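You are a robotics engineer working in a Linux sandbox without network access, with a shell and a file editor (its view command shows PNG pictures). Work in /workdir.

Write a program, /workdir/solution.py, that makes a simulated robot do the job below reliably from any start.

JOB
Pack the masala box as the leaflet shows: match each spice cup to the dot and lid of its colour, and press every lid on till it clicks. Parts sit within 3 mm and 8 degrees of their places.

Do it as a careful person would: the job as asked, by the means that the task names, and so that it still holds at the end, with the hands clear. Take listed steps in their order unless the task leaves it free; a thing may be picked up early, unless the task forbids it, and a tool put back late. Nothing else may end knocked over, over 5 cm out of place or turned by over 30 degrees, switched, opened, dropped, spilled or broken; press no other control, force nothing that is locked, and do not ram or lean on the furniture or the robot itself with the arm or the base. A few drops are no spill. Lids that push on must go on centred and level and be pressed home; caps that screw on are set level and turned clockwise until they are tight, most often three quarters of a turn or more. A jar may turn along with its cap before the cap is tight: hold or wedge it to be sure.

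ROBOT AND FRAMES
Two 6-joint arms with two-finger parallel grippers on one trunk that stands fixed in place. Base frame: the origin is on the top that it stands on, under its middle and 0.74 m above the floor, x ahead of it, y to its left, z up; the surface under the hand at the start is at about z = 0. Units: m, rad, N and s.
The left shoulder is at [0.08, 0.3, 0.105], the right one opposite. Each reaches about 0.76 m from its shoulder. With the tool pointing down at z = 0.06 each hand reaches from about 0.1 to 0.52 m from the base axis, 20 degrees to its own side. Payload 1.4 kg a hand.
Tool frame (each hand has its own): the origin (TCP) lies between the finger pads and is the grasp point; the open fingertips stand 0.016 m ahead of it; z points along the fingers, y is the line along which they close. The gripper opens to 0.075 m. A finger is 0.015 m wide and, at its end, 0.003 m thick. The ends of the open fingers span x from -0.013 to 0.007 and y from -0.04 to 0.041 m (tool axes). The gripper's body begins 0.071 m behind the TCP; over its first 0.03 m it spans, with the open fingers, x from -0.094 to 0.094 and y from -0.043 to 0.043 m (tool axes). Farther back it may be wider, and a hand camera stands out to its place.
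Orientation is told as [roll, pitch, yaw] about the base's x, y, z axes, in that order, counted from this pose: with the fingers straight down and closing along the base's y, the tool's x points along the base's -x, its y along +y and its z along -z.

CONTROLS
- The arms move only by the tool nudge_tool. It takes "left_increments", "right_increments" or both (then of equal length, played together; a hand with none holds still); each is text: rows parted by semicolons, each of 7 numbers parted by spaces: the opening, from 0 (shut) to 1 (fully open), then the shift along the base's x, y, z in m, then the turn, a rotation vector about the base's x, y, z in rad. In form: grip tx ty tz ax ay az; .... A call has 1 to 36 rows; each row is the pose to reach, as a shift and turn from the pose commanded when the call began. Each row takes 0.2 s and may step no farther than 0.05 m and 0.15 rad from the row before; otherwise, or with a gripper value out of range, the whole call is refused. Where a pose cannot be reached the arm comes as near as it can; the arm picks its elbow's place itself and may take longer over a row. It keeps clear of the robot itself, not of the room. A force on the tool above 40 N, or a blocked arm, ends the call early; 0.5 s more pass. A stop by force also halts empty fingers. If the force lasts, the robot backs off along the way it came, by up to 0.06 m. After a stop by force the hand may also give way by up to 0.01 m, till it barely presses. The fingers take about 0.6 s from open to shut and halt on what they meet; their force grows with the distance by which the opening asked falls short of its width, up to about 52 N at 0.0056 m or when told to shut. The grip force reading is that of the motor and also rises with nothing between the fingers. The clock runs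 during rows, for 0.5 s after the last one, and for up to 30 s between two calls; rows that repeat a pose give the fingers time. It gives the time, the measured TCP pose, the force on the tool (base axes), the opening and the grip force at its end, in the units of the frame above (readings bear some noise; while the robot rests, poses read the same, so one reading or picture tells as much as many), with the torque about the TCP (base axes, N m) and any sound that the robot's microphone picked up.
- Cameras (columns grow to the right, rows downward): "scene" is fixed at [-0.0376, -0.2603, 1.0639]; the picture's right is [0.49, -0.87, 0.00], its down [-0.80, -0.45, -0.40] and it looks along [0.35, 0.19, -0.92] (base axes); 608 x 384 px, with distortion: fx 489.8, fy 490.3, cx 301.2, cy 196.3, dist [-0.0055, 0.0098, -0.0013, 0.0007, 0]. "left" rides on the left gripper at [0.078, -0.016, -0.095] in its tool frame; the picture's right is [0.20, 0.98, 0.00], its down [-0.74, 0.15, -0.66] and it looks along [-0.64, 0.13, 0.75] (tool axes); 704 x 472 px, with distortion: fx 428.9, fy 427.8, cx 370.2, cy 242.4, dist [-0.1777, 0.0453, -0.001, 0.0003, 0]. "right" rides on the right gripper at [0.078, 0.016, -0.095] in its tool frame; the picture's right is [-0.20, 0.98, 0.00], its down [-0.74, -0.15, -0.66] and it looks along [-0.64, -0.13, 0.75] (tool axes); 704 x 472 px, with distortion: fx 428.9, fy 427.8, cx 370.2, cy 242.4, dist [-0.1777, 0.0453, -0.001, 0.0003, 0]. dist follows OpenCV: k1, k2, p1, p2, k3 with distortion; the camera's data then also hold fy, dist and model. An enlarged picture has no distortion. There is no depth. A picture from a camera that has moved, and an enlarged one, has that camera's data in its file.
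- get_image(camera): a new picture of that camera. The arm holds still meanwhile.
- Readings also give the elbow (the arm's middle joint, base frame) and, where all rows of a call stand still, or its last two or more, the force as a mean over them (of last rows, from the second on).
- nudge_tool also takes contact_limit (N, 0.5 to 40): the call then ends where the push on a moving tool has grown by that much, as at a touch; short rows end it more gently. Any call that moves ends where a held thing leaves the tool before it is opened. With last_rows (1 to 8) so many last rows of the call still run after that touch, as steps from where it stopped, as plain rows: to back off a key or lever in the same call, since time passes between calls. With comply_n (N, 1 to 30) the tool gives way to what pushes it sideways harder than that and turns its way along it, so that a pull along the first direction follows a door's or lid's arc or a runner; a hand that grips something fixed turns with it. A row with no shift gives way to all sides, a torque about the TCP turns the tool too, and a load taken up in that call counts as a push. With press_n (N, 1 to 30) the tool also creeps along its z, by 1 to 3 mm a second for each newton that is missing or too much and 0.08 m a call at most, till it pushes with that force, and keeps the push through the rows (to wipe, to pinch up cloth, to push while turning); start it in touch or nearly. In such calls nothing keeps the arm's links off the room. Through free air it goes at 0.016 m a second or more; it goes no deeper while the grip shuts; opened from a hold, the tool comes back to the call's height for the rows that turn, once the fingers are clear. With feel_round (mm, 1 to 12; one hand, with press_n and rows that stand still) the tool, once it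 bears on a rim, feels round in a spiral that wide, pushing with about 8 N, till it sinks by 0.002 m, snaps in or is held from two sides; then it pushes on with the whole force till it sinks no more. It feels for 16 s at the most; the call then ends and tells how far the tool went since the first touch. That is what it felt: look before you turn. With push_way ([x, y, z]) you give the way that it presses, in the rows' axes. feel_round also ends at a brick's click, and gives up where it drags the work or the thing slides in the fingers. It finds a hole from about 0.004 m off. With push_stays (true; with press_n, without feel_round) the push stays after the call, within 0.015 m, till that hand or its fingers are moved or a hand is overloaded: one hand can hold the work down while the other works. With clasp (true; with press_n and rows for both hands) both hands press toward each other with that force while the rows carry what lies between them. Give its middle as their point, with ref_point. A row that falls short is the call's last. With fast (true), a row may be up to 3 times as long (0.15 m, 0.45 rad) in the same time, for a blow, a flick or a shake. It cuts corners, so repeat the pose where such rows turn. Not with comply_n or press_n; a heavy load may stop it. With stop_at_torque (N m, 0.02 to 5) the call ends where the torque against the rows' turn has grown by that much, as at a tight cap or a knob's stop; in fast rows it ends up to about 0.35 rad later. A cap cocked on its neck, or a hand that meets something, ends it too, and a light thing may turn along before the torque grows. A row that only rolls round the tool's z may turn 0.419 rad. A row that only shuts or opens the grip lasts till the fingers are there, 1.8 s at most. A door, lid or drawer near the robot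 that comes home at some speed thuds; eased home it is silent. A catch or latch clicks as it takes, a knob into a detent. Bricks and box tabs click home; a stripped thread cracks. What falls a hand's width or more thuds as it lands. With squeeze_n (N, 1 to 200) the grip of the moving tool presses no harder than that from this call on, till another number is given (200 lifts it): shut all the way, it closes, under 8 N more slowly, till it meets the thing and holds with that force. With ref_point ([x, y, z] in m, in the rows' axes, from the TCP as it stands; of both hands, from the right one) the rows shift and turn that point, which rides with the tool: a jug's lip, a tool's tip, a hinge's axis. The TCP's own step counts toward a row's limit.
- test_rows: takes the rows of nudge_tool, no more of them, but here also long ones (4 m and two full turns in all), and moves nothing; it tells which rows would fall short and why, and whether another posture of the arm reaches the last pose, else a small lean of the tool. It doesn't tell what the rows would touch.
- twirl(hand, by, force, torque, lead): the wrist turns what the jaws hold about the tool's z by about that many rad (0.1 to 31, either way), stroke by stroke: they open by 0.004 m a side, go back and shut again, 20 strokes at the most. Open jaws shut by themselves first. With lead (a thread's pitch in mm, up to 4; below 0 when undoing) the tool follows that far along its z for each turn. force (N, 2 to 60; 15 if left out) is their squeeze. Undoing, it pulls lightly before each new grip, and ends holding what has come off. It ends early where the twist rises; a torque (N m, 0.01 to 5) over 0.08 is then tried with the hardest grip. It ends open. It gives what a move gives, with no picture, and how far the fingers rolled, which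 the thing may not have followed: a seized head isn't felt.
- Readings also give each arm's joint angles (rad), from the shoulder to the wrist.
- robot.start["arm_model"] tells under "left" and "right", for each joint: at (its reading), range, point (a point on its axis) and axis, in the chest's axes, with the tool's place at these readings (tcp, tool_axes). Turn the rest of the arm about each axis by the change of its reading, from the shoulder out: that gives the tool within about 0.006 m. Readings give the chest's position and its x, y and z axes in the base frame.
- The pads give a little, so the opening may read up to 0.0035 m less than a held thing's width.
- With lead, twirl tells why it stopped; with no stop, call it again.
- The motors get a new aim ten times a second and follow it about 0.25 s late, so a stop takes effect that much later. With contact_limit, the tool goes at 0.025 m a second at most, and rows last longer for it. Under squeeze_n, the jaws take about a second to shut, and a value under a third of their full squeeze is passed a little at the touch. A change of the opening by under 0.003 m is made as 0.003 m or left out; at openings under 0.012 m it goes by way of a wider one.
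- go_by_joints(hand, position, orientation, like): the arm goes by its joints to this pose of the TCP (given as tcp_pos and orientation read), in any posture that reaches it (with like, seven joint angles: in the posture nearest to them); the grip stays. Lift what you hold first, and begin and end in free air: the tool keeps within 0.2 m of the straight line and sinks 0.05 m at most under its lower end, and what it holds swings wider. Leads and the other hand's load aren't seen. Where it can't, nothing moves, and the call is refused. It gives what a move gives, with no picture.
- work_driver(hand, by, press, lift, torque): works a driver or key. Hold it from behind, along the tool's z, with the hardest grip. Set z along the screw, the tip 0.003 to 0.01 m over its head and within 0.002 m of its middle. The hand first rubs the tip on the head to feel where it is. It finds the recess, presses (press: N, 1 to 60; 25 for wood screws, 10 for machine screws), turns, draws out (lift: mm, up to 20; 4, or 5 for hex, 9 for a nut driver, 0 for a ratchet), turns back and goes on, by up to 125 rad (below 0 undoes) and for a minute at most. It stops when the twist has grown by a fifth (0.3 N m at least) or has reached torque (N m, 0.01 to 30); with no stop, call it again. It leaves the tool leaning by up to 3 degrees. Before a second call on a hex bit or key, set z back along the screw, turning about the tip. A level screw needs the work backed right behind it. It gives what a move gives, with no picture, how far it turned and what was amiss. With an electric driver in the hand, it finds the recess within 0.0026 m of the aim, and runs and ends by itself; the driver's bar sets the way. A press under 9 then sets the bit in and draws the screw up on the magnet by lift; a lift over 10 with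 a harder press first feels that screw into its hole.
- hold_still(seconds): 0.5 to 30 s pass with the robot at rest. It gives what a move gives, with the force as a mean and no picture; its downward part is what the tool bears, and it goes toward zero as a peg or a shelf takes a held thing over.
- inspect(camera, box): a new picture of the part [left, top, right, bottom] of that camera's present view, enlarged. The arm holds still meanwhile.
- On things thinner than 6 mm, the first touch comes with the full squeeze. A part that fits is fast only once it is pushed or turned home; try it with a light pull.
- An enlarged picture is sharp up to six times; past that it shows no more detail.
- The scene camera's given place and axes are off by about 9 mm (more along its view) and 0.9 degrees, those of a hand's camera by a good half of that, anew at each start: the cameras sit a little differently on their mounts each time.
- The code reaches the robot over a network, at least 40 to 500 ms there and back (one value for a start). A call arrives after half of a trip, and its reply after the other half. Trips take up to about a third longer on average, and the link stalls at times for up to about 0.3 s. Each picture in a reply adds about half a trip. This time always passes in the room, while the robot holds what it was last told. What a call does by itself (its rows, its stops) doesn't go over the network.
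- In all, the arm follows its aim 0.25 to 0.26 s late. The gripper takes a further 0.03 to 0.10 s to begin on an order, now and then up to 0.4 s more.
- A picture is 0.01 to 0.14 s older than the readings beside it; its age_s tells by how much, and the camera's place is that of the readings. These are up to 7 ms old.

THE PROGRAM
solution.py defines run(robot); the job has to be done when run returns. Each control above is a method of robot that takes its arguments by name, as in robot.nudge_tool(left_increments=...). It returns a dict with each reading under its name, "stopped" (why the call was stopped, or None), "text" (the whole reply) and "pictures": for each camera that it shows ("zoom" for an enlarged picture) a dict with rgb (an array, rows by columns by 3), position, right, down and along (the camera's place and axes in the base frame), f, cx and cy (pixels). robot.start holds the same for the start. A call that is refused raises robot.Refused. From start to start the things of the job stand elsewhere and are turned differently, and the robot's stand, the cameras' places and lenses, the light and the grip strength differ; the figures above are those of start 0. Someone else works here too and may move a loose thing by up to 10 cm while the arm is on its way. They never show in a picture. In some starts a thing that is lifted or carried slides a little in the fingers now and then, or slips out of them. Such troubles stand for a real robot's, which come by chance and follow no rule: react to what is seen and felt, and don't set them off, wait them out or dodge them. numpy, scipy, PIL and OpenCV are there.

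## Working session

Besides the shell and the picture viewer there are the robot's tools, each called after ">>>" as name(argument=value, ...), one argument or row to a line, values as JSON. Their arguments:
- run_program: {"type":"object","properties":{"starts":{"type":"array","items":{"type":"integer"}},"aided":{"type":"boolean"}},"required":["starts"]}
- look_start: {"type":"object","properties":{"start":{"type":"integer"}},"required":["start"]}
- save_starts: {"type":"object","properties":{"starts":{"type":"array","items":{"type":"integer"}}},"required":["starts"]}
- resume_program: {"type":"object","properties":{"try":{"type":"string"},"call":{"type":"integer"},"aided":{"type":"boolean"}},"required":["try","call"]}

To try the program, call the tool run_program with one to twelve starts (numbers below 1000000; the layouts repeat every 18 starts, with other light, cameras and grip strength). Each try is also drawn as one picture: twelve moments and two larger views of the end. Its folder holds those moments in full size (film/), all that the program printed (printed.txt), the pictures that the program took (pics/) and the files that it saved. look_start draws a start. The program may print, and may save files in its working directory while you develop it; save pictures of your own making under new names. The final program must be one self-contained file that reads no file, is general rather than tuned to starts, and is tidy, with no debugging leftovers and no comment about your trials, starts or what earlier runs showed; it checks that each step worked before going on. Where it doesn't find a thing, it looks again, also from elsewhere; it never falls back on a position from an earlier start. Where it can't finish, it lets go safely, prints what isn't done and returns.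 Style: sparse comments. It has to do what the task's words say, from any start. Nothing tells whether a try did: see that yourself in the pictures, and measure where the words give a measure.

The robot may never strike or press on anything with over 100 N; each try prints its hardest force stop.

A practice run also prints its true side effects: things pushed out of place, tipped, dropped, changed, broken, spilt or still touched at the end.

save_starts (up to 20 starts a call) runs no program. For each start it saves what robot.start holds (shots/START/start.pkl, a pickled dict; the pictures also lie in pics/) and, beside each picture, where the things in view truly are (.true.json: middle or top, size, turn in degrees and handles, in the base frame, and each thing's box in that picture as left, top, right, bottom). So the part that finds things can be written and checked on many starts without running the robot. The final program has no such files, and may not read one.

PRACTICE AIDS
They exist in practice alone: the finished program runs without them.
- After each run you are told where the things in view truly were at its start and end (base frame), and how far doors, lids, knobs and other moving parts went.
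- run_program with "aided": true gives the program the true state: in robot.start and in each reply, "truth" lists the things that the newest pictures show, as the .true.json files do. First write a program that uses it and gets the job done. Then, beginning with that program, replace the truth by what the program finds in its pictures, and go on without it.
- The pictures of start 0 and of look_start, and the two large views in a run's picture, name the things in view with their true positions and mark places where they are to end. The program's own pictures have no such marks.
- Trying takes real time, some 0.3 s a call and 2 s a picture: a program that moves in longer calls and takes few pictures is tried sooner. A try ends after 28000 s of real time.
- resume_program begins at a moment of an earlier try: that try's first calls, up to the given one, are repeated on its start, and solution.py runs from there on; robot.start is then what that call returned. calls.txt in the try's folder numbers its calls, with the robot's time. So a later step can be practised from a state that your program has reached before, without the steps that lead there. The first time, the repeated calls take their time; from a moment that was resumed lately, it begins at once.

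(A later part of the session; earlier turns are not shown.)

View /workdir/tmp/m.png

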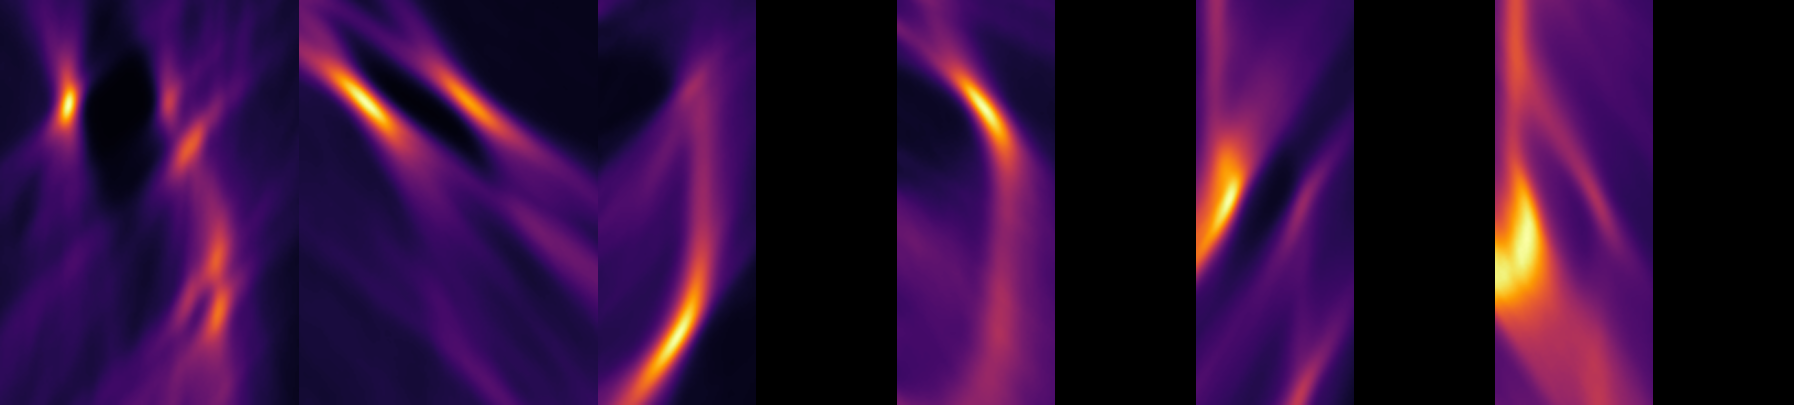

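```bash
cd /workdir && ls -la . src dev | head -80 && wc -l src/*.py
```

```text
.:
total 52
drwxr-xr-x  9 agent agent  4096 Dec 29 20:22 .
drwxr-xr-x 22 root  root   4096 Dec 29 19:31 ..
drwxr-xr-x  2 agent agent  4096 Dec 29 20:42 dev
drwxr-xr-x  2 agent agent  4096 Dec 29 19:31 pics
drwxr-xr-x 17 agent agent  4096 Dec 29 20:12 runs
drwxr-xr-x 20 agent agent  4096 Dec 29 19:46 shots
-rw-r--r--  1 agent agent 11918 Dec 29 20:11 solution.py
drwxr-xr-x  2 agent agent  4096 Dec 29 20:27 src
drwxr-xr-x  3 agent agent  4096 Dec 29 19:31 start0
drwxr-xr-x  2 agent agent  4096 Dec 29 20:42 tmp

dev:
total 132
drwxr-xr-x 2 agent agent 4096 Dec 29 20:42 .
drwxr-xr-x 9 agent agent 4096 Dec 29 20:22 ..
-rw-r--r-- 1 agent agent 2632 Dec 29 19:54 a1.py
-rw-r--r-- 1 agent agent 1031 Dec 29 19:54 a2.py
-rw-r--r-- 1 agent agent  755 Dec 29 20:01 a3.py
-rw-r--r-- 1 agent agent 3205 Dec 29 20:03 a4.py
-rw-r--r-- 1 agent agent 3050 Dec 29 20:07 a5.py
-rw-r--r-- 1 agent agent 1043 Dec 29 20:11 a6.py
-rw-r--r-- 1 agent agent  834 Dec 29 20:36 arm1.py
-rw-r--r-- 1 agent agent 1441 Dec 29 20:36 arm2.py
-rw-r--r-- 1 agent agent 2994 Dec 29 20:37 arm3.py
-rw-r--r-- 1 agent agent  763 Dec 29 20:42 arm4.py
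-rw-r--r-- 1 agent agent  663 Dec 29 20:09 boxes.py
-rw-r--r-- 1 agent agent 1483 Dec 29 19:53 cam.py
-rw-r--r-- 1 agent agent 4003 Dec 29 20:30 dims.py
-rw-r--r-- 1 agent agent  277 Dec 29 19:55 dry.py
-rw-r--r-- 1 agent agent 1029 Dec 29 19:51 e1.py
-rw-r--r-- 1 agent agent 1462 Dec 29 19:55 e2.py
-rw-r--r-- 1 agent agent  735 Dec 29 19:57 e3.py
-rw-r--r-- 1 agent agent 4772 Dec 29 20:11 e4.py
-rw-r--r-- 1 agent agent 1697 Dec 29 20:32 ev1.py
-rw-r--r-- 1 agent agent 1032 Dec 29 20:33 ev2.py
-rw-r--r-- 1 agent agent 2177 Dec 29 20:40 ev3.py
-rw-r--r-- 1 agent agent 1234 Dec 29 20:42 evalset.py
-rw-r--r-- 1 agent agent 2124 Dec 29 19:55 explib.py
-rw-r--r-- 1 agent agent 1130 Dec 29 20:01 fit0.py
-rw-r--r-- 1 agent agent 2344 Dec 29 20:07 fit1.py
-rw-r--r-- 1 agent agent 2876 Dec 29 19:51 kin.py
-rw-r--r-- 1 agent agent 1374 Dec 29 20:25 lab.py
-rw-r--r-- 1 agent agent  394 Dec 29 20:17 load.py
-rwxr-xr-x 1 agent agent   79 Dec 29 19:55 mk.sh
-rw-r--r-- 1 agent agent  698 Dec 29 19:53 tl.py

src:
total 52
drwxr-xr-x 2 agent agent  4096 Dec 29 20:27 .
drwxr-xr-x 9 agent agent  4096 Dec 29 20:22 ..
-rw-r--r-- 1 agent agent  1638 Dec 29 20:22 a_geometry.py
-rw-r--r-- 1 agent agent  4225 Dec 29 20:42 b_kinematics.py
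-rw-r--r-- 1 agent agent  4883 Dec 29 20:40 c_parts.py
-rw-r--r-- 1 agent agent  6614 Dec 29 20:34 d_view.py
-rw-r--r-- 1 agent agent 12650 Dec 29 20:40 e_find.py
   80 src/a_geometry.py
   93 src/b_kinematics.py
   92 src/c_parts.py
  136 src/d_view.py
  234 src/e_find.py
  635 total
```

```bash
cd /workdir && cat src/a_geometry.py src/b_kinematics.py src/c_parts.py
```

```text
"""Packs the masala box: seven cups, their lids, the glass lid and the spoon."""
from collections import namedtuple

import cv2
import numpy as np
from scipy.optimize import least_squares
from scipy.spatial.transform import Rotation

UP = np.array([0.0, 0.0, 1.0])
DOWN = np.diag([-1.0, 1.0, -1.0])


# ---------------------------------------------------------------- geometry

def rx(a):
    c, s = np.cos(a), np.sin(a)
    return np.array([[1, 0, 0], [0, c, -s], [0, s, c]])


def ry(a):
    c, s = np.cos(a), np.sin(a)
    return np.array([[c, 0, s], [0, 1, 0], [-s, 0, c]])


def rz(a):
    c, s = np.cos(a), np.sin(a)
    return np.array([[c, -s, 0], [s, c, 0], [0, 0, 1]])


def rot(v):
    return cv2.Rodrigues(np.array(v, float))[0]


def rotvec(R):
    return Rotation.from_matrix(R).as_rotvec()


def pose(R, p):
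    T = np.eye(4)
    T[:3, :3], T[:3, 3] = R, p
    return T


def shift(*p):
    return pose(np.eye(3), p)


def inv(T):
    return pose(T[:3, :3].T, -T[:3, :3].T @ T[:3, 3])


def apply(T, pts):
    return np.asarray(pts) @ T[:3, :3].T + T[:3, 3]


def moved(T, x):
    """T turned about its own origin by x[:3] and shifted by x[3:], in base axes."""
    return pose(rot(x[:3]) @ T[:3, :3], T[:3, 3] + x[3:])


def between(A, B):
    return np.r_[rotvec(B[:3, :3] @ A[:3, :3].T), B[:3, 3] - A[:3, 3]]


def norm(v):
    return np.linalg.norm(v, axis=-1)


def unit(v):
    return np.asarray(v, float) / np.maximum(norm(v), 1e-12)[..., None]


def tilt(T):
    return float(np.arccos(np.clip(T[2, 2], -1, 1)))


def grid(*axes):
    return np.stack(np.meshgrid(*axes, indexing='ij'), -1).reshape(-1, len(axes))


# ---------------------------------------------------------------- arm and gripper

SIDE = {'left': 1.0, 'right': -1.0}
Q_LOW = np.array([-2.583, -1.535, 0.035, -1.535, 0.035, -2.059])
Q_HIGH = np.array([3.019, 2.059, 3.054, 1.535, 3.106, 2.059])
UPPER, FORE, FORE_BEND = 0.264, float(np.hypot(0.245, 0.06)), float(np.arctan2(0.06, 0.245))
WRIST, HAND = 0.074, np.array([-0.044, 0.0, -0.1663])
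OPEN = 0.075
MOUNT = {'left': pose(rot([-0.5992, -0.4877, 1.3036]), [0.078, -0.016, -0.095]),
         'right': pose(rot([-0.5148, -0.6326, 1.69]), [0.078, 0.016, -0.095])}
FINGER_FRONT = 0.007
# Rows of a finger's wedge: tool z, x of its back edge, thickness.
FINGER = np.array([[0.016, -0.0038, 0.0026], [0.008, -0.0122, 0.004], [0.0, -0.0198, 0.0055],
                   [-0.012, -0.0292, 0.0079], [-0.022, -0.0372, 0.0121], [-0.032, -0.052, 0.0164],
                   [-0.048, -0.096, 0.027], [-0.071, -0.096, 0.027]])


def tool_axes(yaw, pitch):
    """Fingers down, leaning outward by pitch toward the heading yaw."""
    return rz(yaw) @ ry(-pitch) @ DOWN


def heading(hand, p):
    return float(np.arctan2(p[1] - 0.3 * SIDE[hand], p[0] - 0.06))


def fk(hand, q):
    s = SIDE[hand]
    R0 = rz(-s * q[0])
    R1 = R0 @ ry(q[1])
    R2 = R1 @ ry(q[2] - np.pi / 2)
    R3 = R2 @ ry(q[3] - np.pi / 2)
    R5 = R3 @ rx(s * (q[4] - np.pi / 2)) @ rz(s * q[5])
    wrist = R0 @ [0.02, 0, 0] + R1 @ [0, 0, UPPER] + R2 @ [0.245, 0, 0.06] + R3 @ [0, 0, -WRIST]
    return pose(R5 @ DOWN, wrist + R5 @ HAND + [0.06, 0.3 * s, 0.105])


def ik(hand, T):
    """Joint angles for one pose or a stack of poses; NaN where out of reach."""
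    s = SIDE[hand]
    R = T[..., :3, :3] @ DOWN
    w = T[..., :3, 3] - R @ HAND - [0.06, 0.3 * s, 0.105]
    yaw = np.arctan2(w[..., 1], w[..., 0])
    cos, sin = np.cos(yaw)[..., None], np.sin(yaw)[..., None]
    ahead, across = cos * R[..., 0, :] + sin * R[..., 1, :], cos * R[..., 1, :] - sin * R[..., 0, :]
    roll = np.arcsin(np.clip(-across[..., 2], -1, 1))
    pitch = np.arctan2(ahead[..., 2], R[..., 2, 2])
    r, h = norm(w[..., :2]) - 0.02 + WRIST * np.sin(pitch), w[..., 2] + WRIST * np.cos(pitch)
    d = np.hypot(r, h)
    with np.errstate(invalid='ignore'):
        q1 = np.arctan2(r, h) - np.arccos((d * d + UPPER ** 2 - FORE ** 2) / (2 * d * UPPER))
        q2 = np.arccos((d * d - UPPER ** 2 - FORE ** 2) / (2 * UPPER * FORE)) + FORE_BEND
    spin = np.arctan2(across[..., 0], across[..., 1])
    return np.stack([-s * yaw, q1, q2, pitch - q1 - q2 + np.pi, np.pi / 2 + s * roll, s * spin], -1)


def read_pose(reply, hand):
    return pose(Rotation.from_euler('xyz', reply[hand + '_orientation']).as_matrix() @ DOWN, reply[hand + '_tcp_pos'])


class Model:
    """Where a hand truly is for its readings: joint offsets, sag under gravity and the lean of the arm's foot."""
    MEAN = np.array([0, 6, 6, 0, 0, 0, 0, -16, 0, 4, 0, 0, 0, 0, 0, 0, 0, -2.4, 16]) / 1000
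    SPREAD = np.array([8, 3, 4, 40, 30, 30, 3.5, 3, 1, 9, 2, 1.5, 1, 1, 1, 0.3, 0.5, 0.5, 18]) / 1000

    def __init__(self, hand, x=MEAN):
        self.hand, self.x = hand, x
        foot = shift(0.06, 0.3 * SIDE[hand], 0)
        self.foot = moved(foot, x[6:12]) @ inv(foot)
        self.wrist = pose(rot(x[12:15]), x[15:18])

    def slack(self, q):
        fore = q[..., 1] + q[..., 2] - np.pi / 2
        hand = -0.15 * np.sin(fore + q[..., 3] - np.pi / 2)
        elbow = 0.245 * np.cos(fore) + 0.06 * np.sin(fore) + 0.7 * hand
        shoulder = 1.3 * UPPER * np.sin(q[..., 1]) + elbow
        return self.x[:6] + np.stack([0 * hand, 0.012 * shoulder, self.x[18] * elbow, 0.087 * hand,
                                      0.0127 * np.cos(q[..., 4]), 0 * hand], -1)

    def tool(self, q):
        return self.foot @ fk(self.hand, q + self.slack(q)) @ self.wrist

    def joints(self, T):
        q = ik(self.hand, inv(self.foot) @ T @ inv(self.wrist))
        return q - self.slack(q - self.slack(q))

    def ease(self, T):
        """How far (rad) the joints stay from their limits and the elbow from being stretched."""
        q = self.joints(T)
        room = np.minimum(np.minimum(q - Q_LOW, Q_HIGH - q).min(-1), (q[..., 2] - FORE_BEND - 0.3) / 2)
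        return np.nan_to_num(room, nan=-1.0)


# ---------------------------------------------------------------- the parts

COLOURS = ['yellow', 'red', 'green', 'white', 'black', 'blue', 'orange']
SEATS = {c: 0.063 * np.array([np.cos(a), np.sin(a), 0]) + [0, 0, 0.004]
         for c, a in zip(COLOURS[1:], np.radians([-90, -30, 30, 90, 150, 210]))}
SEATS['yellow'] = np.array([0, 0, 0.004])
PAINTS = COLOURS + ['teak']
HOLDER = np.array([0, -0.122, 0.028])
BOARD = 0.012

# All measures are from a part's foot. A Drum is an upright cylinder. A Ring is an edge that shows in pictures: the
# 'far' or 'near' half or 'all' of a level circle, the 'flanks' of a cylinder, or an upright 'oval'.
Drum = namedtuple('Drum', 'radius bottom top hollow centre opaque', defaults=(False, (0.0, 0.0), True))
Ring = namedtuple('Ring', 'form radius z colour trust height centre', defaults=(None, 1.0, 0.0, (0.0, 0.0)))
Shape = namedtuple('Shape', 'drums rings')


def shape_of(kind, colour=None):
    if kind == 'cup':
        return Shape([Drum(0.026, 0, 0.036, True)],
                     [Ring('far', 0.02575, 0.036, colour), Ring('near', 0.025, 0.036),
                      Ring('near', 0.0255, 0.002, colour, 0.3), Ring('flanks', 0.026, 0.004, colour, 1.0, 0.031),
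                      Ring('far', 0.0245, 0.021, None, 0.05)])
    if kind == 'lid':
        return Shape([Drum(0.029, 0, 0.0092), Drum(0.007, 0.0092, 0.026)],
                     [Ring('far', 0.0291, 0.0092, colour), Ring('near', 0.0292, 0.0092),
                      Ring('near', 0.0289, -0.0005, colour, 0.5), Ring('flanks', 0.029, 0, colour, 1.0, 0.009),
                      Ring('all', 0.0062, 0.026, None, 0.2), Ring('near', 0.0066, 0.0093, None, 0.3),
                      Ring('flanks', 0.007, 0.01, None, 0.5, 0.015)])
    if kind == 'cover':
        return Shape([Drum(0.105, 0, 0.011), Drum(0.1026, 0.011, 0.033), Drum(0.0125, 0.033, 0.06)],
                     [Ring('all', 0.088, 0.0357), Ring('near', 0.1026, 0.0325, 'white', 0.3),
                      Ring('far', 0.1, 0.0352, 'white', 0.5), Ring('near', 0.105, 0.0107, None, 0.3),
                      Ring('flanks', 0.0125, 0.038, 'black', 2.0, 0.02), Ring('far', 0.0115, 0.06, 'black', 2.0)])
    if kind == 'spoon':
        return Shape([Drum(0.0035, 0, 0.066), Drum(0.0125, 0.066, 0.094, opaque=False)],
                     [Ring('flanks', 0.0035, 0.002, 'teak', 1.0, 0.06), Ring('near', 0.0035, 0, 'teak'),
                      Ring('oval', 0.0125, 0.08, 'teak', 1.0, 0.014)])
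    if kind == 'stub':
        return Shape([Drum(0.012, 0, 0.022)],
                     [Ring('all', 0.012, 0.022), Ring('flanks', 0.012, 0, 'teak', 1.0, 0.022)])
    return Shape([Drum(0.1, 0, 0.04, True), Drum(0.008, 0, HOLDER[2], False, HOLDER[:2])],
                 [Ring('far', 0.0995, 0.04, None, 0.5), Ring('near', 0.0985, 0.0396, None, 0.2)])


def joined(shape, other, p=(0, 0, 0)):
    """A shape with another one added at p."""
    return Shape(shape.drums + [d._replace(bottom=d.bottom + p[2], top=d.top + p[2], centre=p[:2])
                                for d in other.drums],
                 shape.rings + [r._replace(z=r.z + p[2], centre=p[:2]) for r in other.rings])


def box_shape(packed=()):
    """The box with the parts that are in it."""
    shape = shape_of('box')
    for colour, seat in SEATS.items():
        if ('cup', colour) not in packed:
            shape = joined(shape, Shape([], [Ring('all', 0.0199, 0, colour)]), seat)
        for kind in ('cup', 'lid'):
            if (kind, colour) in packed:
                shape = joined(shape, shape_of(kind, colour), place_of((kind, colour)))
    return shape


def place_of(name):
    """Where a part's foot belongs, in the box's axes."""
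    kind, colour = name
    if colour:
        return SEATS[colour] + [0, 0, 0.029 if kind == 'lid' else 0]
    return np.array([0, 0, 0.028]) if kind == 'cover' else HOLDER * [1, 1, 0] + [0, 0, 0.003]


def solids(shape, T):
    """Rows of origin, axis, radius, bottom, top, hollow."""
    return np.array([[*apply(T, [*d.centre, 0]), *T[:3, 2], d.radius, d.bottom, d.top, d.hollow] for d in shape.drums])


def hidden(pts, eye, S, grow):
    """Which points the solids hide from the eye."""
    rel, d = pts[:, None] - S[:, :3], eye - pts
    pz, dz = (rel * S[:, 3:6]).sum(-1), d @ S[:, 3:6].T + 1e-12
    a = np.maximum((d * d).sum(-1)[:, None] - dz ** 2, 1e-12)
    b = (rel * d[:, None]).sum(-1) - pz * dz
    disc = b * b - a * ((rel * rel).sum(-1) - pz ** 2 - (S[:, 6] + grow) ** 2)
    root = np.sqrt(np.maximum(disc, 0))
    t0, t1 = (-b - root) / a, (-b + root) / a
    u0, u1 = (S[:, 7] - grow - pz) / dz, (S[:, 8] + grow - pz) / dz
    lo, hi = np.maximum(np.minimum(u0, u1), 0), np.minimum(np.maximum(u0, u1), 1)
    wall = ((t0 > lo) & (t0 < hi)) | ((t1 > lo) & (t1 < hi))
    return ((disc > 0) & np.where(S[:, 9] > 0, wall, np.maximum(t0, lo) < np.minimum(t1, hi))).any(1)
```

```bash
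cd /workdir && cat src/d_view.py src/e_find.py
```

```text
# ---------------------------------------------------------------- pictures

def sample(img, px):
    px = np.asarray(px, np.float32)
    flat = px.reshape(-1, 2)
    rows = np.resize(flat, (-(-len(flat) // 256), 256, 2))
    out = cv2.remap(img, rows, None, cv2.INTER_LINEAR, borderMode=cv2.BORDER_REPLICATE)
    return out.reshape(-1, *img.shape[2:])[:len(flat)].reshape(*px.shape[:-1], *img.shape[2:])


def tones(rgb):
    """Log brightness and two log colour ratios."""
    g = np.log(cv2.GaussianBlur(rgb.astype(np.float32), (0, 0), 0.7) + 20)
    return np.dstack([g.mean(2), 1.3 * (g[..., 0] - g[..., 1]), 1.3 * (g[..., 1] - g[..., 2])])


class View:
    def __init__(self, picture):
        self.rgb = np.ascontiguousarray(picture['rgb'])
        u, _, vt = np.linalg.svd(np.array([picture['right'], picture['down'], picture['along']], float).T)
        self.T = pose(u @ vt, picture['position'])
        self.f = np.array([picture['f'], picture.get('fy', picture['f'])], float)
        self.c = np.array([picture['cx'], picture['cy']], float)
        self.dist = np.zeros(5) if picture.get('dist') is None else np.array(picture['dist'], float)
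        self.size = np.array(self.rgb.shape[1::-1])
        self.tones = tones(self.rgb)
        self.light = cv2.GaussianBlur((self.rgb.astype(np.float32) / 255) ** 2, (0, 0), 0.5)
        self.hand_mask = np.zeros(self.rgb.shape[:2], np.float32)
        self.mount = None
        self.odds = None

    @property
    def eye(self):
        return self.T[:3, 3]

    def pixels(self, pts):
        z = np.maximum(pts[..., 2], 1e-3)
        x, y = pts[..., 0] / z, pts[..., 1] / z
        k1, k2, p1, p2, k3 = self.dist
        r2 = np.minimum(x * x + y * y, 2.0)
        g = 1 + r2 * (k1 + r2 * (k2 + r2 * k3))
        u = x * g + 2 * p1 * x * y + p2 * (r2 + 2 * x * x)
        v = y * g + 2 * p2 * x * y + p1 * (r2 + 2 * y * y)
        return np.clip(np.stack([u, v], -1) * self.f + self.c, -5000, 5000)

    def project(self, pts):
        return self.pixels(apply(inv(self.T), pts))

    def mask_fingers(self, mount, width):
        self.mount = mount
        for s in (1, -1):
            ring = np.array([[[x, s * (width / 2 + t), z] for x in (FINGER_FRONT, back) for t in (0, thick)]
                             for z, back, thick in FINGER])
            for piece in np.concatenate([ring[:-1], ring[1:]], 1):
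                px = self.pixels(apply(inv(mount), piece)).round().astype(np.int32)
                cv2.fillConvexPoly(self.hand_mask, cv2.convexHull(px), 1.0)
        self.hand_mask = cv2.dilate(self.hand_mask, np.ones((7, 7)))
        self.hand_mask[int(self.pixels(apply(inv(mount), [FINGER_FRONT, 0, -0.058]))[1]):] = 1

    def sees(self, pts):
        px = self.project(pts)
        ok = (px > 4).all(-1) & (px < self.size - 5).all(-1)
        if self.mount is not None:
            before = apply(self.mount @ inv(self.T), pts)[..., 0] > FINGER_FRONT + 0.001
            ok &= before | (sample(self.hand_mask, px) < 0.5)
        return ok


def profiles(img, px, normal, s, breadth=1.5):
    line = px[:, None] + normal[:, None] * s[:, None]
    side = breadth * normal[:, None, ::-1] * [1, -1]
    return sample(img, np.stack([line - side, line, line + side])).mean(0)


def find_edges(view, px, normal, sigma, colour=None, soft=0.12):
    """Distance along each normal to the likeliest edge, and its weight; colour (index or -1) lies inside."""
    step = 0.5 if sigma < 2 else 1.0
    reach, k = np.ceil(2.5 * sigma) + 3, int(round(1 / step))
    s = np.arange(-reach, reach + 0.01, step)
    tone = profiles(view.tones, px, normal, s, 2.5)
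    e = norm(tone[:, 2 * k:] - tone[:, :-2 * k])
    s, peak = s[k + 1:-k - 1], e[:, 1:-1]
    gain = peak / (peak + soft) * (peak >= e[:, :-2]) * (peak > e[:, 2:])
    for index in set(() if colour is None else colour) - {-1}:
        m = colour == index
        inner, outer = (profiles(view.odds[index], px[m], normal[m], s + d) for d in (-2.5, 2.5))
        gain[m] *= 0.15 + 0.85 * np.sqrt(inner) * (1 - 0.6 * outer)
    best = np.argmax(gain * np.exp(-0.5 * (s / sigma) ** 2), 1)
    gap, weight = s[best], gain[np.arange(len(px)), best]
    # Blur acts on linear light, so only there does an edge lie where it is steepest.
    s = np.arange(-3, 3.01, 0.5)
    middle = s[1:] - 0.25
    window = np.exp(-0.5 * (middle / 1.3) ** 2)
    for _ in range(3 if sigma < 2 else 1):
        slope = np.diff(profiles(view.light, px + normal * gap[:, None], normal, s), axis=1)
        way = (slope * window[:, None]).sum(1, keepdims=True)
        mass = np.maximum((slope * way).sum(-1), 0) * window
        gap = gap + np.clip(1.5 * (mass @ middle) / (mass.sum(1) + 1e-15), -0.5, 0.5)
    return gap, weight


def edge_map(view, blur):
    g = norm(np.dstack([cv2.Sobel(view.tones, -1, 1, 0), cv2.Sobel(view.tones, -1, 0, 1)])) / 4
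    return cv2.GaussianBlur(g / (g + 0.2), (0, 0), blur)


def find_mount(hand, views):
    """The camera's place on the hand, from the outline of the open fingers."""
    front = [(FINGER_FRONT, t, z) for z, t in [(-0.032, 0.0162), (-0.022, 0.0119), (-0.012, 0.0077), (-0.006, 0.0063),
                                               (0.0, 0.0053), (0.008, 0.0038), (0.0155, 0.0025), (0.016, -0.0002)]]
    back = [(x, 0.0326 * (0.016 - z) - 0.0002, z) for z, x in [(0.016, -0.0038), (0.013, -0.007), (0.006, -0.0143),
                                                               (0.0, -0.0198), (-0.012, -0.0292), (-0.022, -0.0372)]]
    line = np.array(front + back) + [0, OPEN / 2, 0]
    start, run = (np.vstack([a, a * [1, -1, 1]]) for a in (line[:-1], np.diff(line, axis=0)))
    pts = np.vstack([start + u * run for u in (0.1, 0.3, 0.5, 0.7, 0.9)])
    along = np.tile(unit(run), (5, 1))

    def image(x, p):
        return views[0].pixels(apply(inv(moved(MOUNT[hand], x)), p))

    offsets = grid(*[np.arange(-0.015, 0.0151, 0.001)] * 3)
    edges = sum(edge_map(v, 1.5) for v in views)
    x = np.r_[0, 0, 0, offsets[sample(edges, image(np.zeros(6), pts[::3] - offsets[:, None])).mean(1).argmax()]]
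    for sigma in (4, 3, 2, 1.5, 1.5):
        px = image(x, pts)
        normal = unit((image(x, pts + 1e-4 * along) - px)[:, ::-1] * [1, -1])
        found = np.array([find_edges(v, px, normal, sigma, soft=0.5) for v in views])

        def misfit(y):
            gap = (((image(y, pts) - px) * normal).sum(1) - found[:, 0]) * found[:, 1]
            return np.r_[gap.ravel(), 50 * y[:3]]

        x = least_squares(misfit, x, loss='cauchy', f_scale=sigma / 6, x_scale=0.001).x
    return moved(MOUNT[hand], x), float(np.median(abs(found[:, 0])))


# ---------------------------------------------------------------- finding things

Outline = namedtuple('Outline', 'pts px normal colour trust seen')
Fit = namedtuple('Fit', 'T quality seen proof info', defaults=(0.0, 0.0, 0.0, None))
NOTHING = np.zeros((0, 10))
WOOD, TABLE = np.array([0.24, 0.28]), np.array([-0.11, 0.11])
GROUND = len(PAINTS)


def ramp(x, zero, one):
    return np.clip((x - zero) / (one - zero), 0, 1)


def find_grey(views, start):
    """A camera's colour cast, from the wood of the board."""
    ratios = np.vstack([v.tones[::4, ::4, 1:].reshape(-1, 2) for v in views])
    wood = np.asarray(start) + WOOD
    for width in (0.1, 0.07, 0.05, 0.04):
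        w = np.exp(-0.5 * (norm(ratios - wood) / width) ** 2) + 1e-12
        wood = w @ ratios / w.sum()
    return wood - WOOD


def classify(view, grey):
    """Per pixel, the odds of each part colour and of bare board or table."""
    light, ratios = view.tones[..., 0], view.tones[..., 1:] - np.float32(grey)
    strength = np.hypot(ratios[..., 0], ratios[..., 1])
    hue = np.degrees(np.arctan2(ratios[..., 1], ratios[..., 0]))

    def vivid(middle, width, weak, full):
        return ramp(abs((hue - middle + 180) % 360 - 180), width + 6, width - 6) * ramp(strength, weak, full)

    def near(centre, radius):
        return ramp(np.hypot(ratios[..., 0] - centre[0], ratios[..., 1] - centre[1]), 1.3 * radius, 0.7 * radius)

    ground = np.maximum(near(WOOD, 0.11), near(TABLE, 0.08)) * (1 - view.hand_mask)
    sums = cv2.resize(np.dstack([ground * light, ground]), None, fx=0.125, fy=0.125, interpolation=cv2.INTER_AREA)
    sums = cv2.GaussianBlur(sums, (0, 0), 6) + 0.1 * sums.mean((0, 1)) + 1e-4 * np.array([np.median(light), 1])
    light = light - cv2.resize(sums[..., 0] / sums[..., 1], tuple(view.size))
    ground = ground * ramp(light, -0.7, -0.45)
    plain = ramp(strength, 0.4, 0.27) * (1 - ground)
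    odds = {'yellow': vivid(83, 15, 0.3, 0.55), 'orange': vivid(50, 17, 0.45, 0.62), 'red': vivid(4, 22, 0.2, 0.4),
            'green': vivid(132, 32, 0.25, 0.42), 'blue': vivid(235, 45, 0.12, 0.28),
            'teak': vivid(49, 13, 0.4, 0.52) * ramp(strength, 0.95, 0.78),
            'white': plain * ramp(light, -0.35, 0.0), 'black': plain * ramp(light, -0.1, -0.4)}
    view.odds = np.array([odds[c] for c in PAINTS] + [ground], np.float32)


def outline(view, shape, T, others=NOTHING, spacing=5.0):
    """A shape's edge points that are in sight, with their pixels, outward normals and inner colours."""
    eye = apply(inv(T), view.eye)
    rows = []
    for ring in shape.rings:
        centre = np.array([*ring.centre, ring.z])
        to_eye = eye - centre
        density = view.f[0] / max(norm(to_eye), 0.05) / spacing
        a = np.linspace(0, 2 * np.pi, int(np.clip(6.3 * ring.radius * density, 12, 240)), endpoint=False)
        if ring.form == 'flanks':
            off = norm(to_eye[:2])
            count = int(ring.height * density * off / norm(to_eye)) if off > ring.radius else 0
            turn = np.arccos(min(1.0, ring.radius / max(off, 1e-9)))
            out = np.repeat([rz(s * turn) @ unit(to_eye * [1, 1, 0]) for s in (1, -1)], count, 0)
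            rise = np.tile(np.linspace(0, ring.height, count + 2)[1:-1], 2)
            pts, along = centre + ring.radius * out + rise[:, None] * UP, UP + 0 * out
        elif ring.form == 'oval':
            out, size = np.c_[0 * a, np.cos(a), np.sin(a)], np.array([0, ring.radius, ring.height])
            pts, along = centre + size * out, unit(size * np.cross([1, 0, 0], out))
        else:
            out = np.c_[np.cos(a), np.sin(a), 0 * a]
            if ring.form != 'all':
                out = out[(out @ to_eye > ring.radius) == (ring.form == 'near')]
            pts, along = centre + ring.radius * out, np.cross(UP, out)
        colour = -1 if ring.colour is None else PAINTS.index(ring.colour)
        rows.append((pts, along, out, np.full(len(pts), colour), np.full(len(pts), ring.trust)))
    pts, along, out, colour, trust = (np.concatenate(column) for column in zip(*rows))
    pts, along, out = apply(T, pts), along @ T[:3, :3].T, out @ T[:3, :3].T
    own = ~hidden(pts, view.eye, solids(shape, T)[[d.opaque for d in shape.drums]], -0.0012)
    ok = own & view.sees(pts) & ~hidden(pts, view.eye, others, 0.001)
    pts, px = pts[ok], view.project(pts[ok])
    normal = unit((view.project(pts + 1e-4 * along[ok]) - px)[:, ::-1] * [1, -1])
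    normal *= np.sign(((view.project(pts + 1e-4 * out[ok]) - px) * normal).sum(1))[:, None]
    return Outline(pts, px, normal, colour[ok], trust[ok], ok.sum() / max(own.sum(), 1))


def fit(view, shape, T, turn, slide, sigmas=(4, 3, 2, 1.5, 1.2), others=NOTHING, expected=None):
    """Fits a shape's edges; turn (rad) and slide (m) say how far it may be from the expected pose."""
    expected = T if expected is None else expected
    prior = np.diag(1 / np.r_[np.broadcast_to(turn, 3), np.broadcast_to(slide, 3)] ** 2)
    for sigma in sigmas:
        line = outline(view, shape, T, others)
        if len(line.pts) < 12:
            return Fit(T)
        gap, weight = find_edges(view, line.px, line.normal, sigma, line.colour)
        G = ((view.project(line.pts + 1e-5 * np.eye(3)[:, None]) - line.px) * line.normal).sum(-1).T / 1e-5
        J, x, off = np.c_[np.cross(line.pts - T[:3, 3], G), G], np.zeros(6), between(expected, T)
        for _ in range(5):
            w = line.trust * weight / (1 + ((gap - J @ x) / (0.5 * sigma)) ** 2) / sigma ** 2
            info = J.T @ (J * w[:, None])
            x = np.linalg.solve(info + prior, J.T @ (w * gap) - prior @ off)
        T = moved(T, x)
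    support = weight * np.exp(-((gap - J @ x) / (1.5 / line.trust ** 0.25)) ** 2)
    proof = (support - 0.3).sum() * norm(T[:3, 3] - view.eye) / view.f[0] / 0.03
    return Fit(T, float(np.average(support, weights=line.trust)), line.seen, float(proof), info)


def slide_match(view, shape, T, reach, others=NOTHING):
    """Slides a shape across the picture, at its own height, to where its colours and edges fit best."""
    line = outline(view, shape, T, others, 8.0)
    if len(line.pts) < 10:
        return 0.0, T
    mid, step = line.pts.mean(0), max(0.002, reach / 10)
    moves = grid(*[np.arange(-reach, reach + 1e-6, step)] * 2, [0])
    px = line.px + (view.project(mid + moves) - view.project(mid))[:, None]
    across = line.normal * max(1.5, 0.7 * step * view.f[0] / norm(mid - view.eye))
    change = norm(sample(view.tones, px + across) - sample(view.tones, px - across))
    score = change / (change + 0.3)
    for index in set(line.colour) - {-1}:
        m = line.colour == index
        inner, outer = (sample(view.odds[index], px[:, m] + s * 1.5 * across[m]) for s in (-1, 1))
        score[:, m] = 0.5 * score[:, m] * (1 + inner) + 0.5 * (inner - outer)
    score = np.average(score, 1, np.sqrt(line.trust))
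    return float(score.max()), shift(*moves[score.argmax()]) @ T


def match(view, kind, colour, p, reach=0.025, others=NOTHING, guess=None):
    """The best pose of a cup or lid that shows near p, standing or leaning."""
    shape = shape_of(kind, colour)
    half = shift(0, 0, shape.drums[0].top / 2)
    ray = unit(np.asarray(p) - view.eye)
    p = view.eye + ray * (BOARD + half[2, 3] - view.eye[2]) / ray[2]

    def refine(T):
        return fit(view, shape, T, 0.15, (0.01, 0.01, 0.003), others=others)

    def merit(f):
        return f.proof - 0.1 * tilt(f.T) if f.seen else -9

    leans = [np.eye(3)] + [rot(0.37 * np.array([np.cos(a), np.sin(a), 0])) for a in np.arange(8) * np.pi / 4]
    tries = [slide_match(view, shape, pose(R, p) @ inv(half), reach, others) for R in leans]
    tries = tries[:1] + sorted(tries[1:], key=lambda t: -t[0])[:2]
    if guess is not None:
        tries.append(slide_match(view, shape, guess, 0.006, others))
    best = max([refine(T) for score, T in tries if score > 0.3], key=merit, default=Fit(shift(*p)))
    if best.quality > 0.3:
        nod = unit(np.cross(UP, ray))
        again = [moved(best.T @ half, np.r_[a * nod, 0, 0, 0]) @ inv(half) for a in (-0.16, 0.16)]
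        best = max([best] + [refine(slide_match(view, shape, T, 0.004, others)[1]) for T in again], key=merit)
    return best


def top_view(view, maps, low, high, z, step):
    """Maps laid onto a level plane, with the plane's points; zero where out of sight."""
    xs, ys = np.arange(low[0], high[0], step), np.arange(low[1], high[1], step)
    pts = grid(xs, ys, [z]).reshape(len(xs), len(ys), 3)
    px, ok = view.project(pts), view.sees(pts)
    return [sample(m, px) * ok for m in maps], pts


def spots(view, colour, low, high):
    """Places where a colour gathers over about a cup's width."""
    (flat,), pts = top_view(view, [view.odds[COLOURS.index(colour)]], low, high, 0.027, 0.004)
    blob = cv2.GaussianBlur(flat, (0, 0), 4.5) - 0.8 * cv2.GaussianBlur(flat, (0, 0), 12)
    peaks = (blob == cv2.dilate(blob, np.ones((9, 9)))) & (blob > 0.12)
    return pts[peaks][np.argsort(-blob[peaks])][:6]


def find_box(view, low, high, packed=()):
    """How many of the seats' colours show in their pattern, and the box's pose."""
    step, vivid = 0.004, [c for c in COLOURS if c != 'white']
    maps = {}
    for colour in vivid:
        z = BOARD + (0.04 if ('cup', colour) in packed else 0.004)
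        (flat,), pts = top_view(view, [view.odds[PAINTS.index(colour)]], low - 0.07, high + 0.07, z, step)
        maps[colour] = np.minimum(cv2.GaussianBlur(flat, (0, 0), 2.5) - 0.5 * cv2.GaussianBlur(flat, (0, 0), 8), 0.6)
    best = (0.0, np.eye(4))
    for yaw in np.radians(np.arange(0, 360, 6)):
        score = 0
        for colour in vivid:
            dx, dy, _ = rz(yaw) @ SEATS[colour] / step
            score = score + cv2.warpAffine(maps[colour], np.float32([[1, 0, -dy], [0, 1, -dx]]), flat.shape[::-1])
        if score.max() / 0.6 > best[0]:
            best = (score.max() / 0.6, pose(rz(yaw), [*pts.reshape(-1, 3)[score.argmax(), :2], BOARD]))
    return best


def disc(radius, step, inner=0.0):
    n = int(radius / step) + 1
    r = norm(grid(*[np.arange(-n, n + 1)] * 2)).reshape(2 * n + 1, -1) * step
    kernel = ((r <= radius) & (r >= inner)).astype(np.float32)
    return kernel / kernel.sum()


def cover_spots(view, low, high):
    """Places with a black knob in the middle of a bright band."""
    step, white, black = 0.004, view.odds[PAINTS.index('white')], view.odds[PAINTS.index('black')]
    (band, bare), pts = top_view(view, [white, view.odds[GROUND]], low - 0.1, high + 0.1, BOARD + 0.035, step)
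    (knob,), _ = top_view(view, [black], low - 0.1, high + 0.1, BOARD + 0.047, step)
    score = (cv2.filter2D(band, -1, disc(0.101, step, 0.088)) - 0.5 * cv2.filter2D(band, -1, disc(0.125, step, 0.11))
             + 0.3 * (cv2.filter2D(knob, -1, disc(0.014, step)) - cv2.filter2D(knob, -1, disc(0.045, step, 0.03))))
    peaks = (score == cv2.dilate(score, np.ones((9, 9)))) & (score > 0.25)
    return pts[peaks][np.argsort(-score[peaks])][:3]


def match_cover(view, p, others=NOTHING):
    shape, half = shape_of('cover'), shift(0, 0, 0.035)
    leans = [np.eye(3)] + [rot(0.1 * np.array([np.cos(a), np.sin(a), 0])) for a in np.arange(6) * np.pi / 3]
    tries = [slide_match(view, shape, pose(R, [p[0], p[1], BOARD + 0.035 - k * 0.003]) @ inv(half), 0.016, others)
             for k, R in zip([0] + [1] * 6, leans)]
    fits = [fit(view, shape, T, 0.05, (0.01, 0.01, 0.003), (5, 4, 3, 2, 1.5, 1.2), others)
            for _, T in sorted(tries, key=lambda t: -t[0])[:3]]
    return max(fits, key=lambda f: f.proof)


def spoon_spots(view, low, high):
    """Places where the spoon's wood shows along a thin upright."""
    teak = view.odds[PAINTS.index('teak')]
    score = 0
    for z, width in ((0.011, 3.0), (0.035, 1.2), (0.05, 1.2), (0.08, 3.0)):
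        (flat,), pts = top_view(view, [teak], low, high, BOARD + z, 0.002)
        score = score + cv2.GaussianBlur(flat, (0, 0), width) - cv2.GaussianBlur(flat, (0, 0), 4 * width)
    peaks = (score == cv2.dilate(score, np.ones((15, 15)))) & (score > 0.4)
    return pts[peaks][np.argsort(-score[peaks])][:4]


def match_spoon(view, p, others=NOTHING):
    """The spoon in its stub; its x is the way that the back of its bowl faces, or the opposite."""
    shape = joined(shape_of('spoon'), shape_of('stub'))
    tries = [slide_match(view, shape, pose(rz(yaw), [p[0], p[1], BOARD]), 0.012, others)
             for yaw in np.radians(np.arange(-90, 90, 22.5))]
    fits = [fit(view, shape, T, (0.02, 0.02, 0.2), (0.01, 0.01, 0.002), (3, 2, 1.5, 1.2), others)
            for _, T in sorted(tries, key=lambda t: -t[0])[:2]]
    return max(fits, key=lambda f: f.proof)
```

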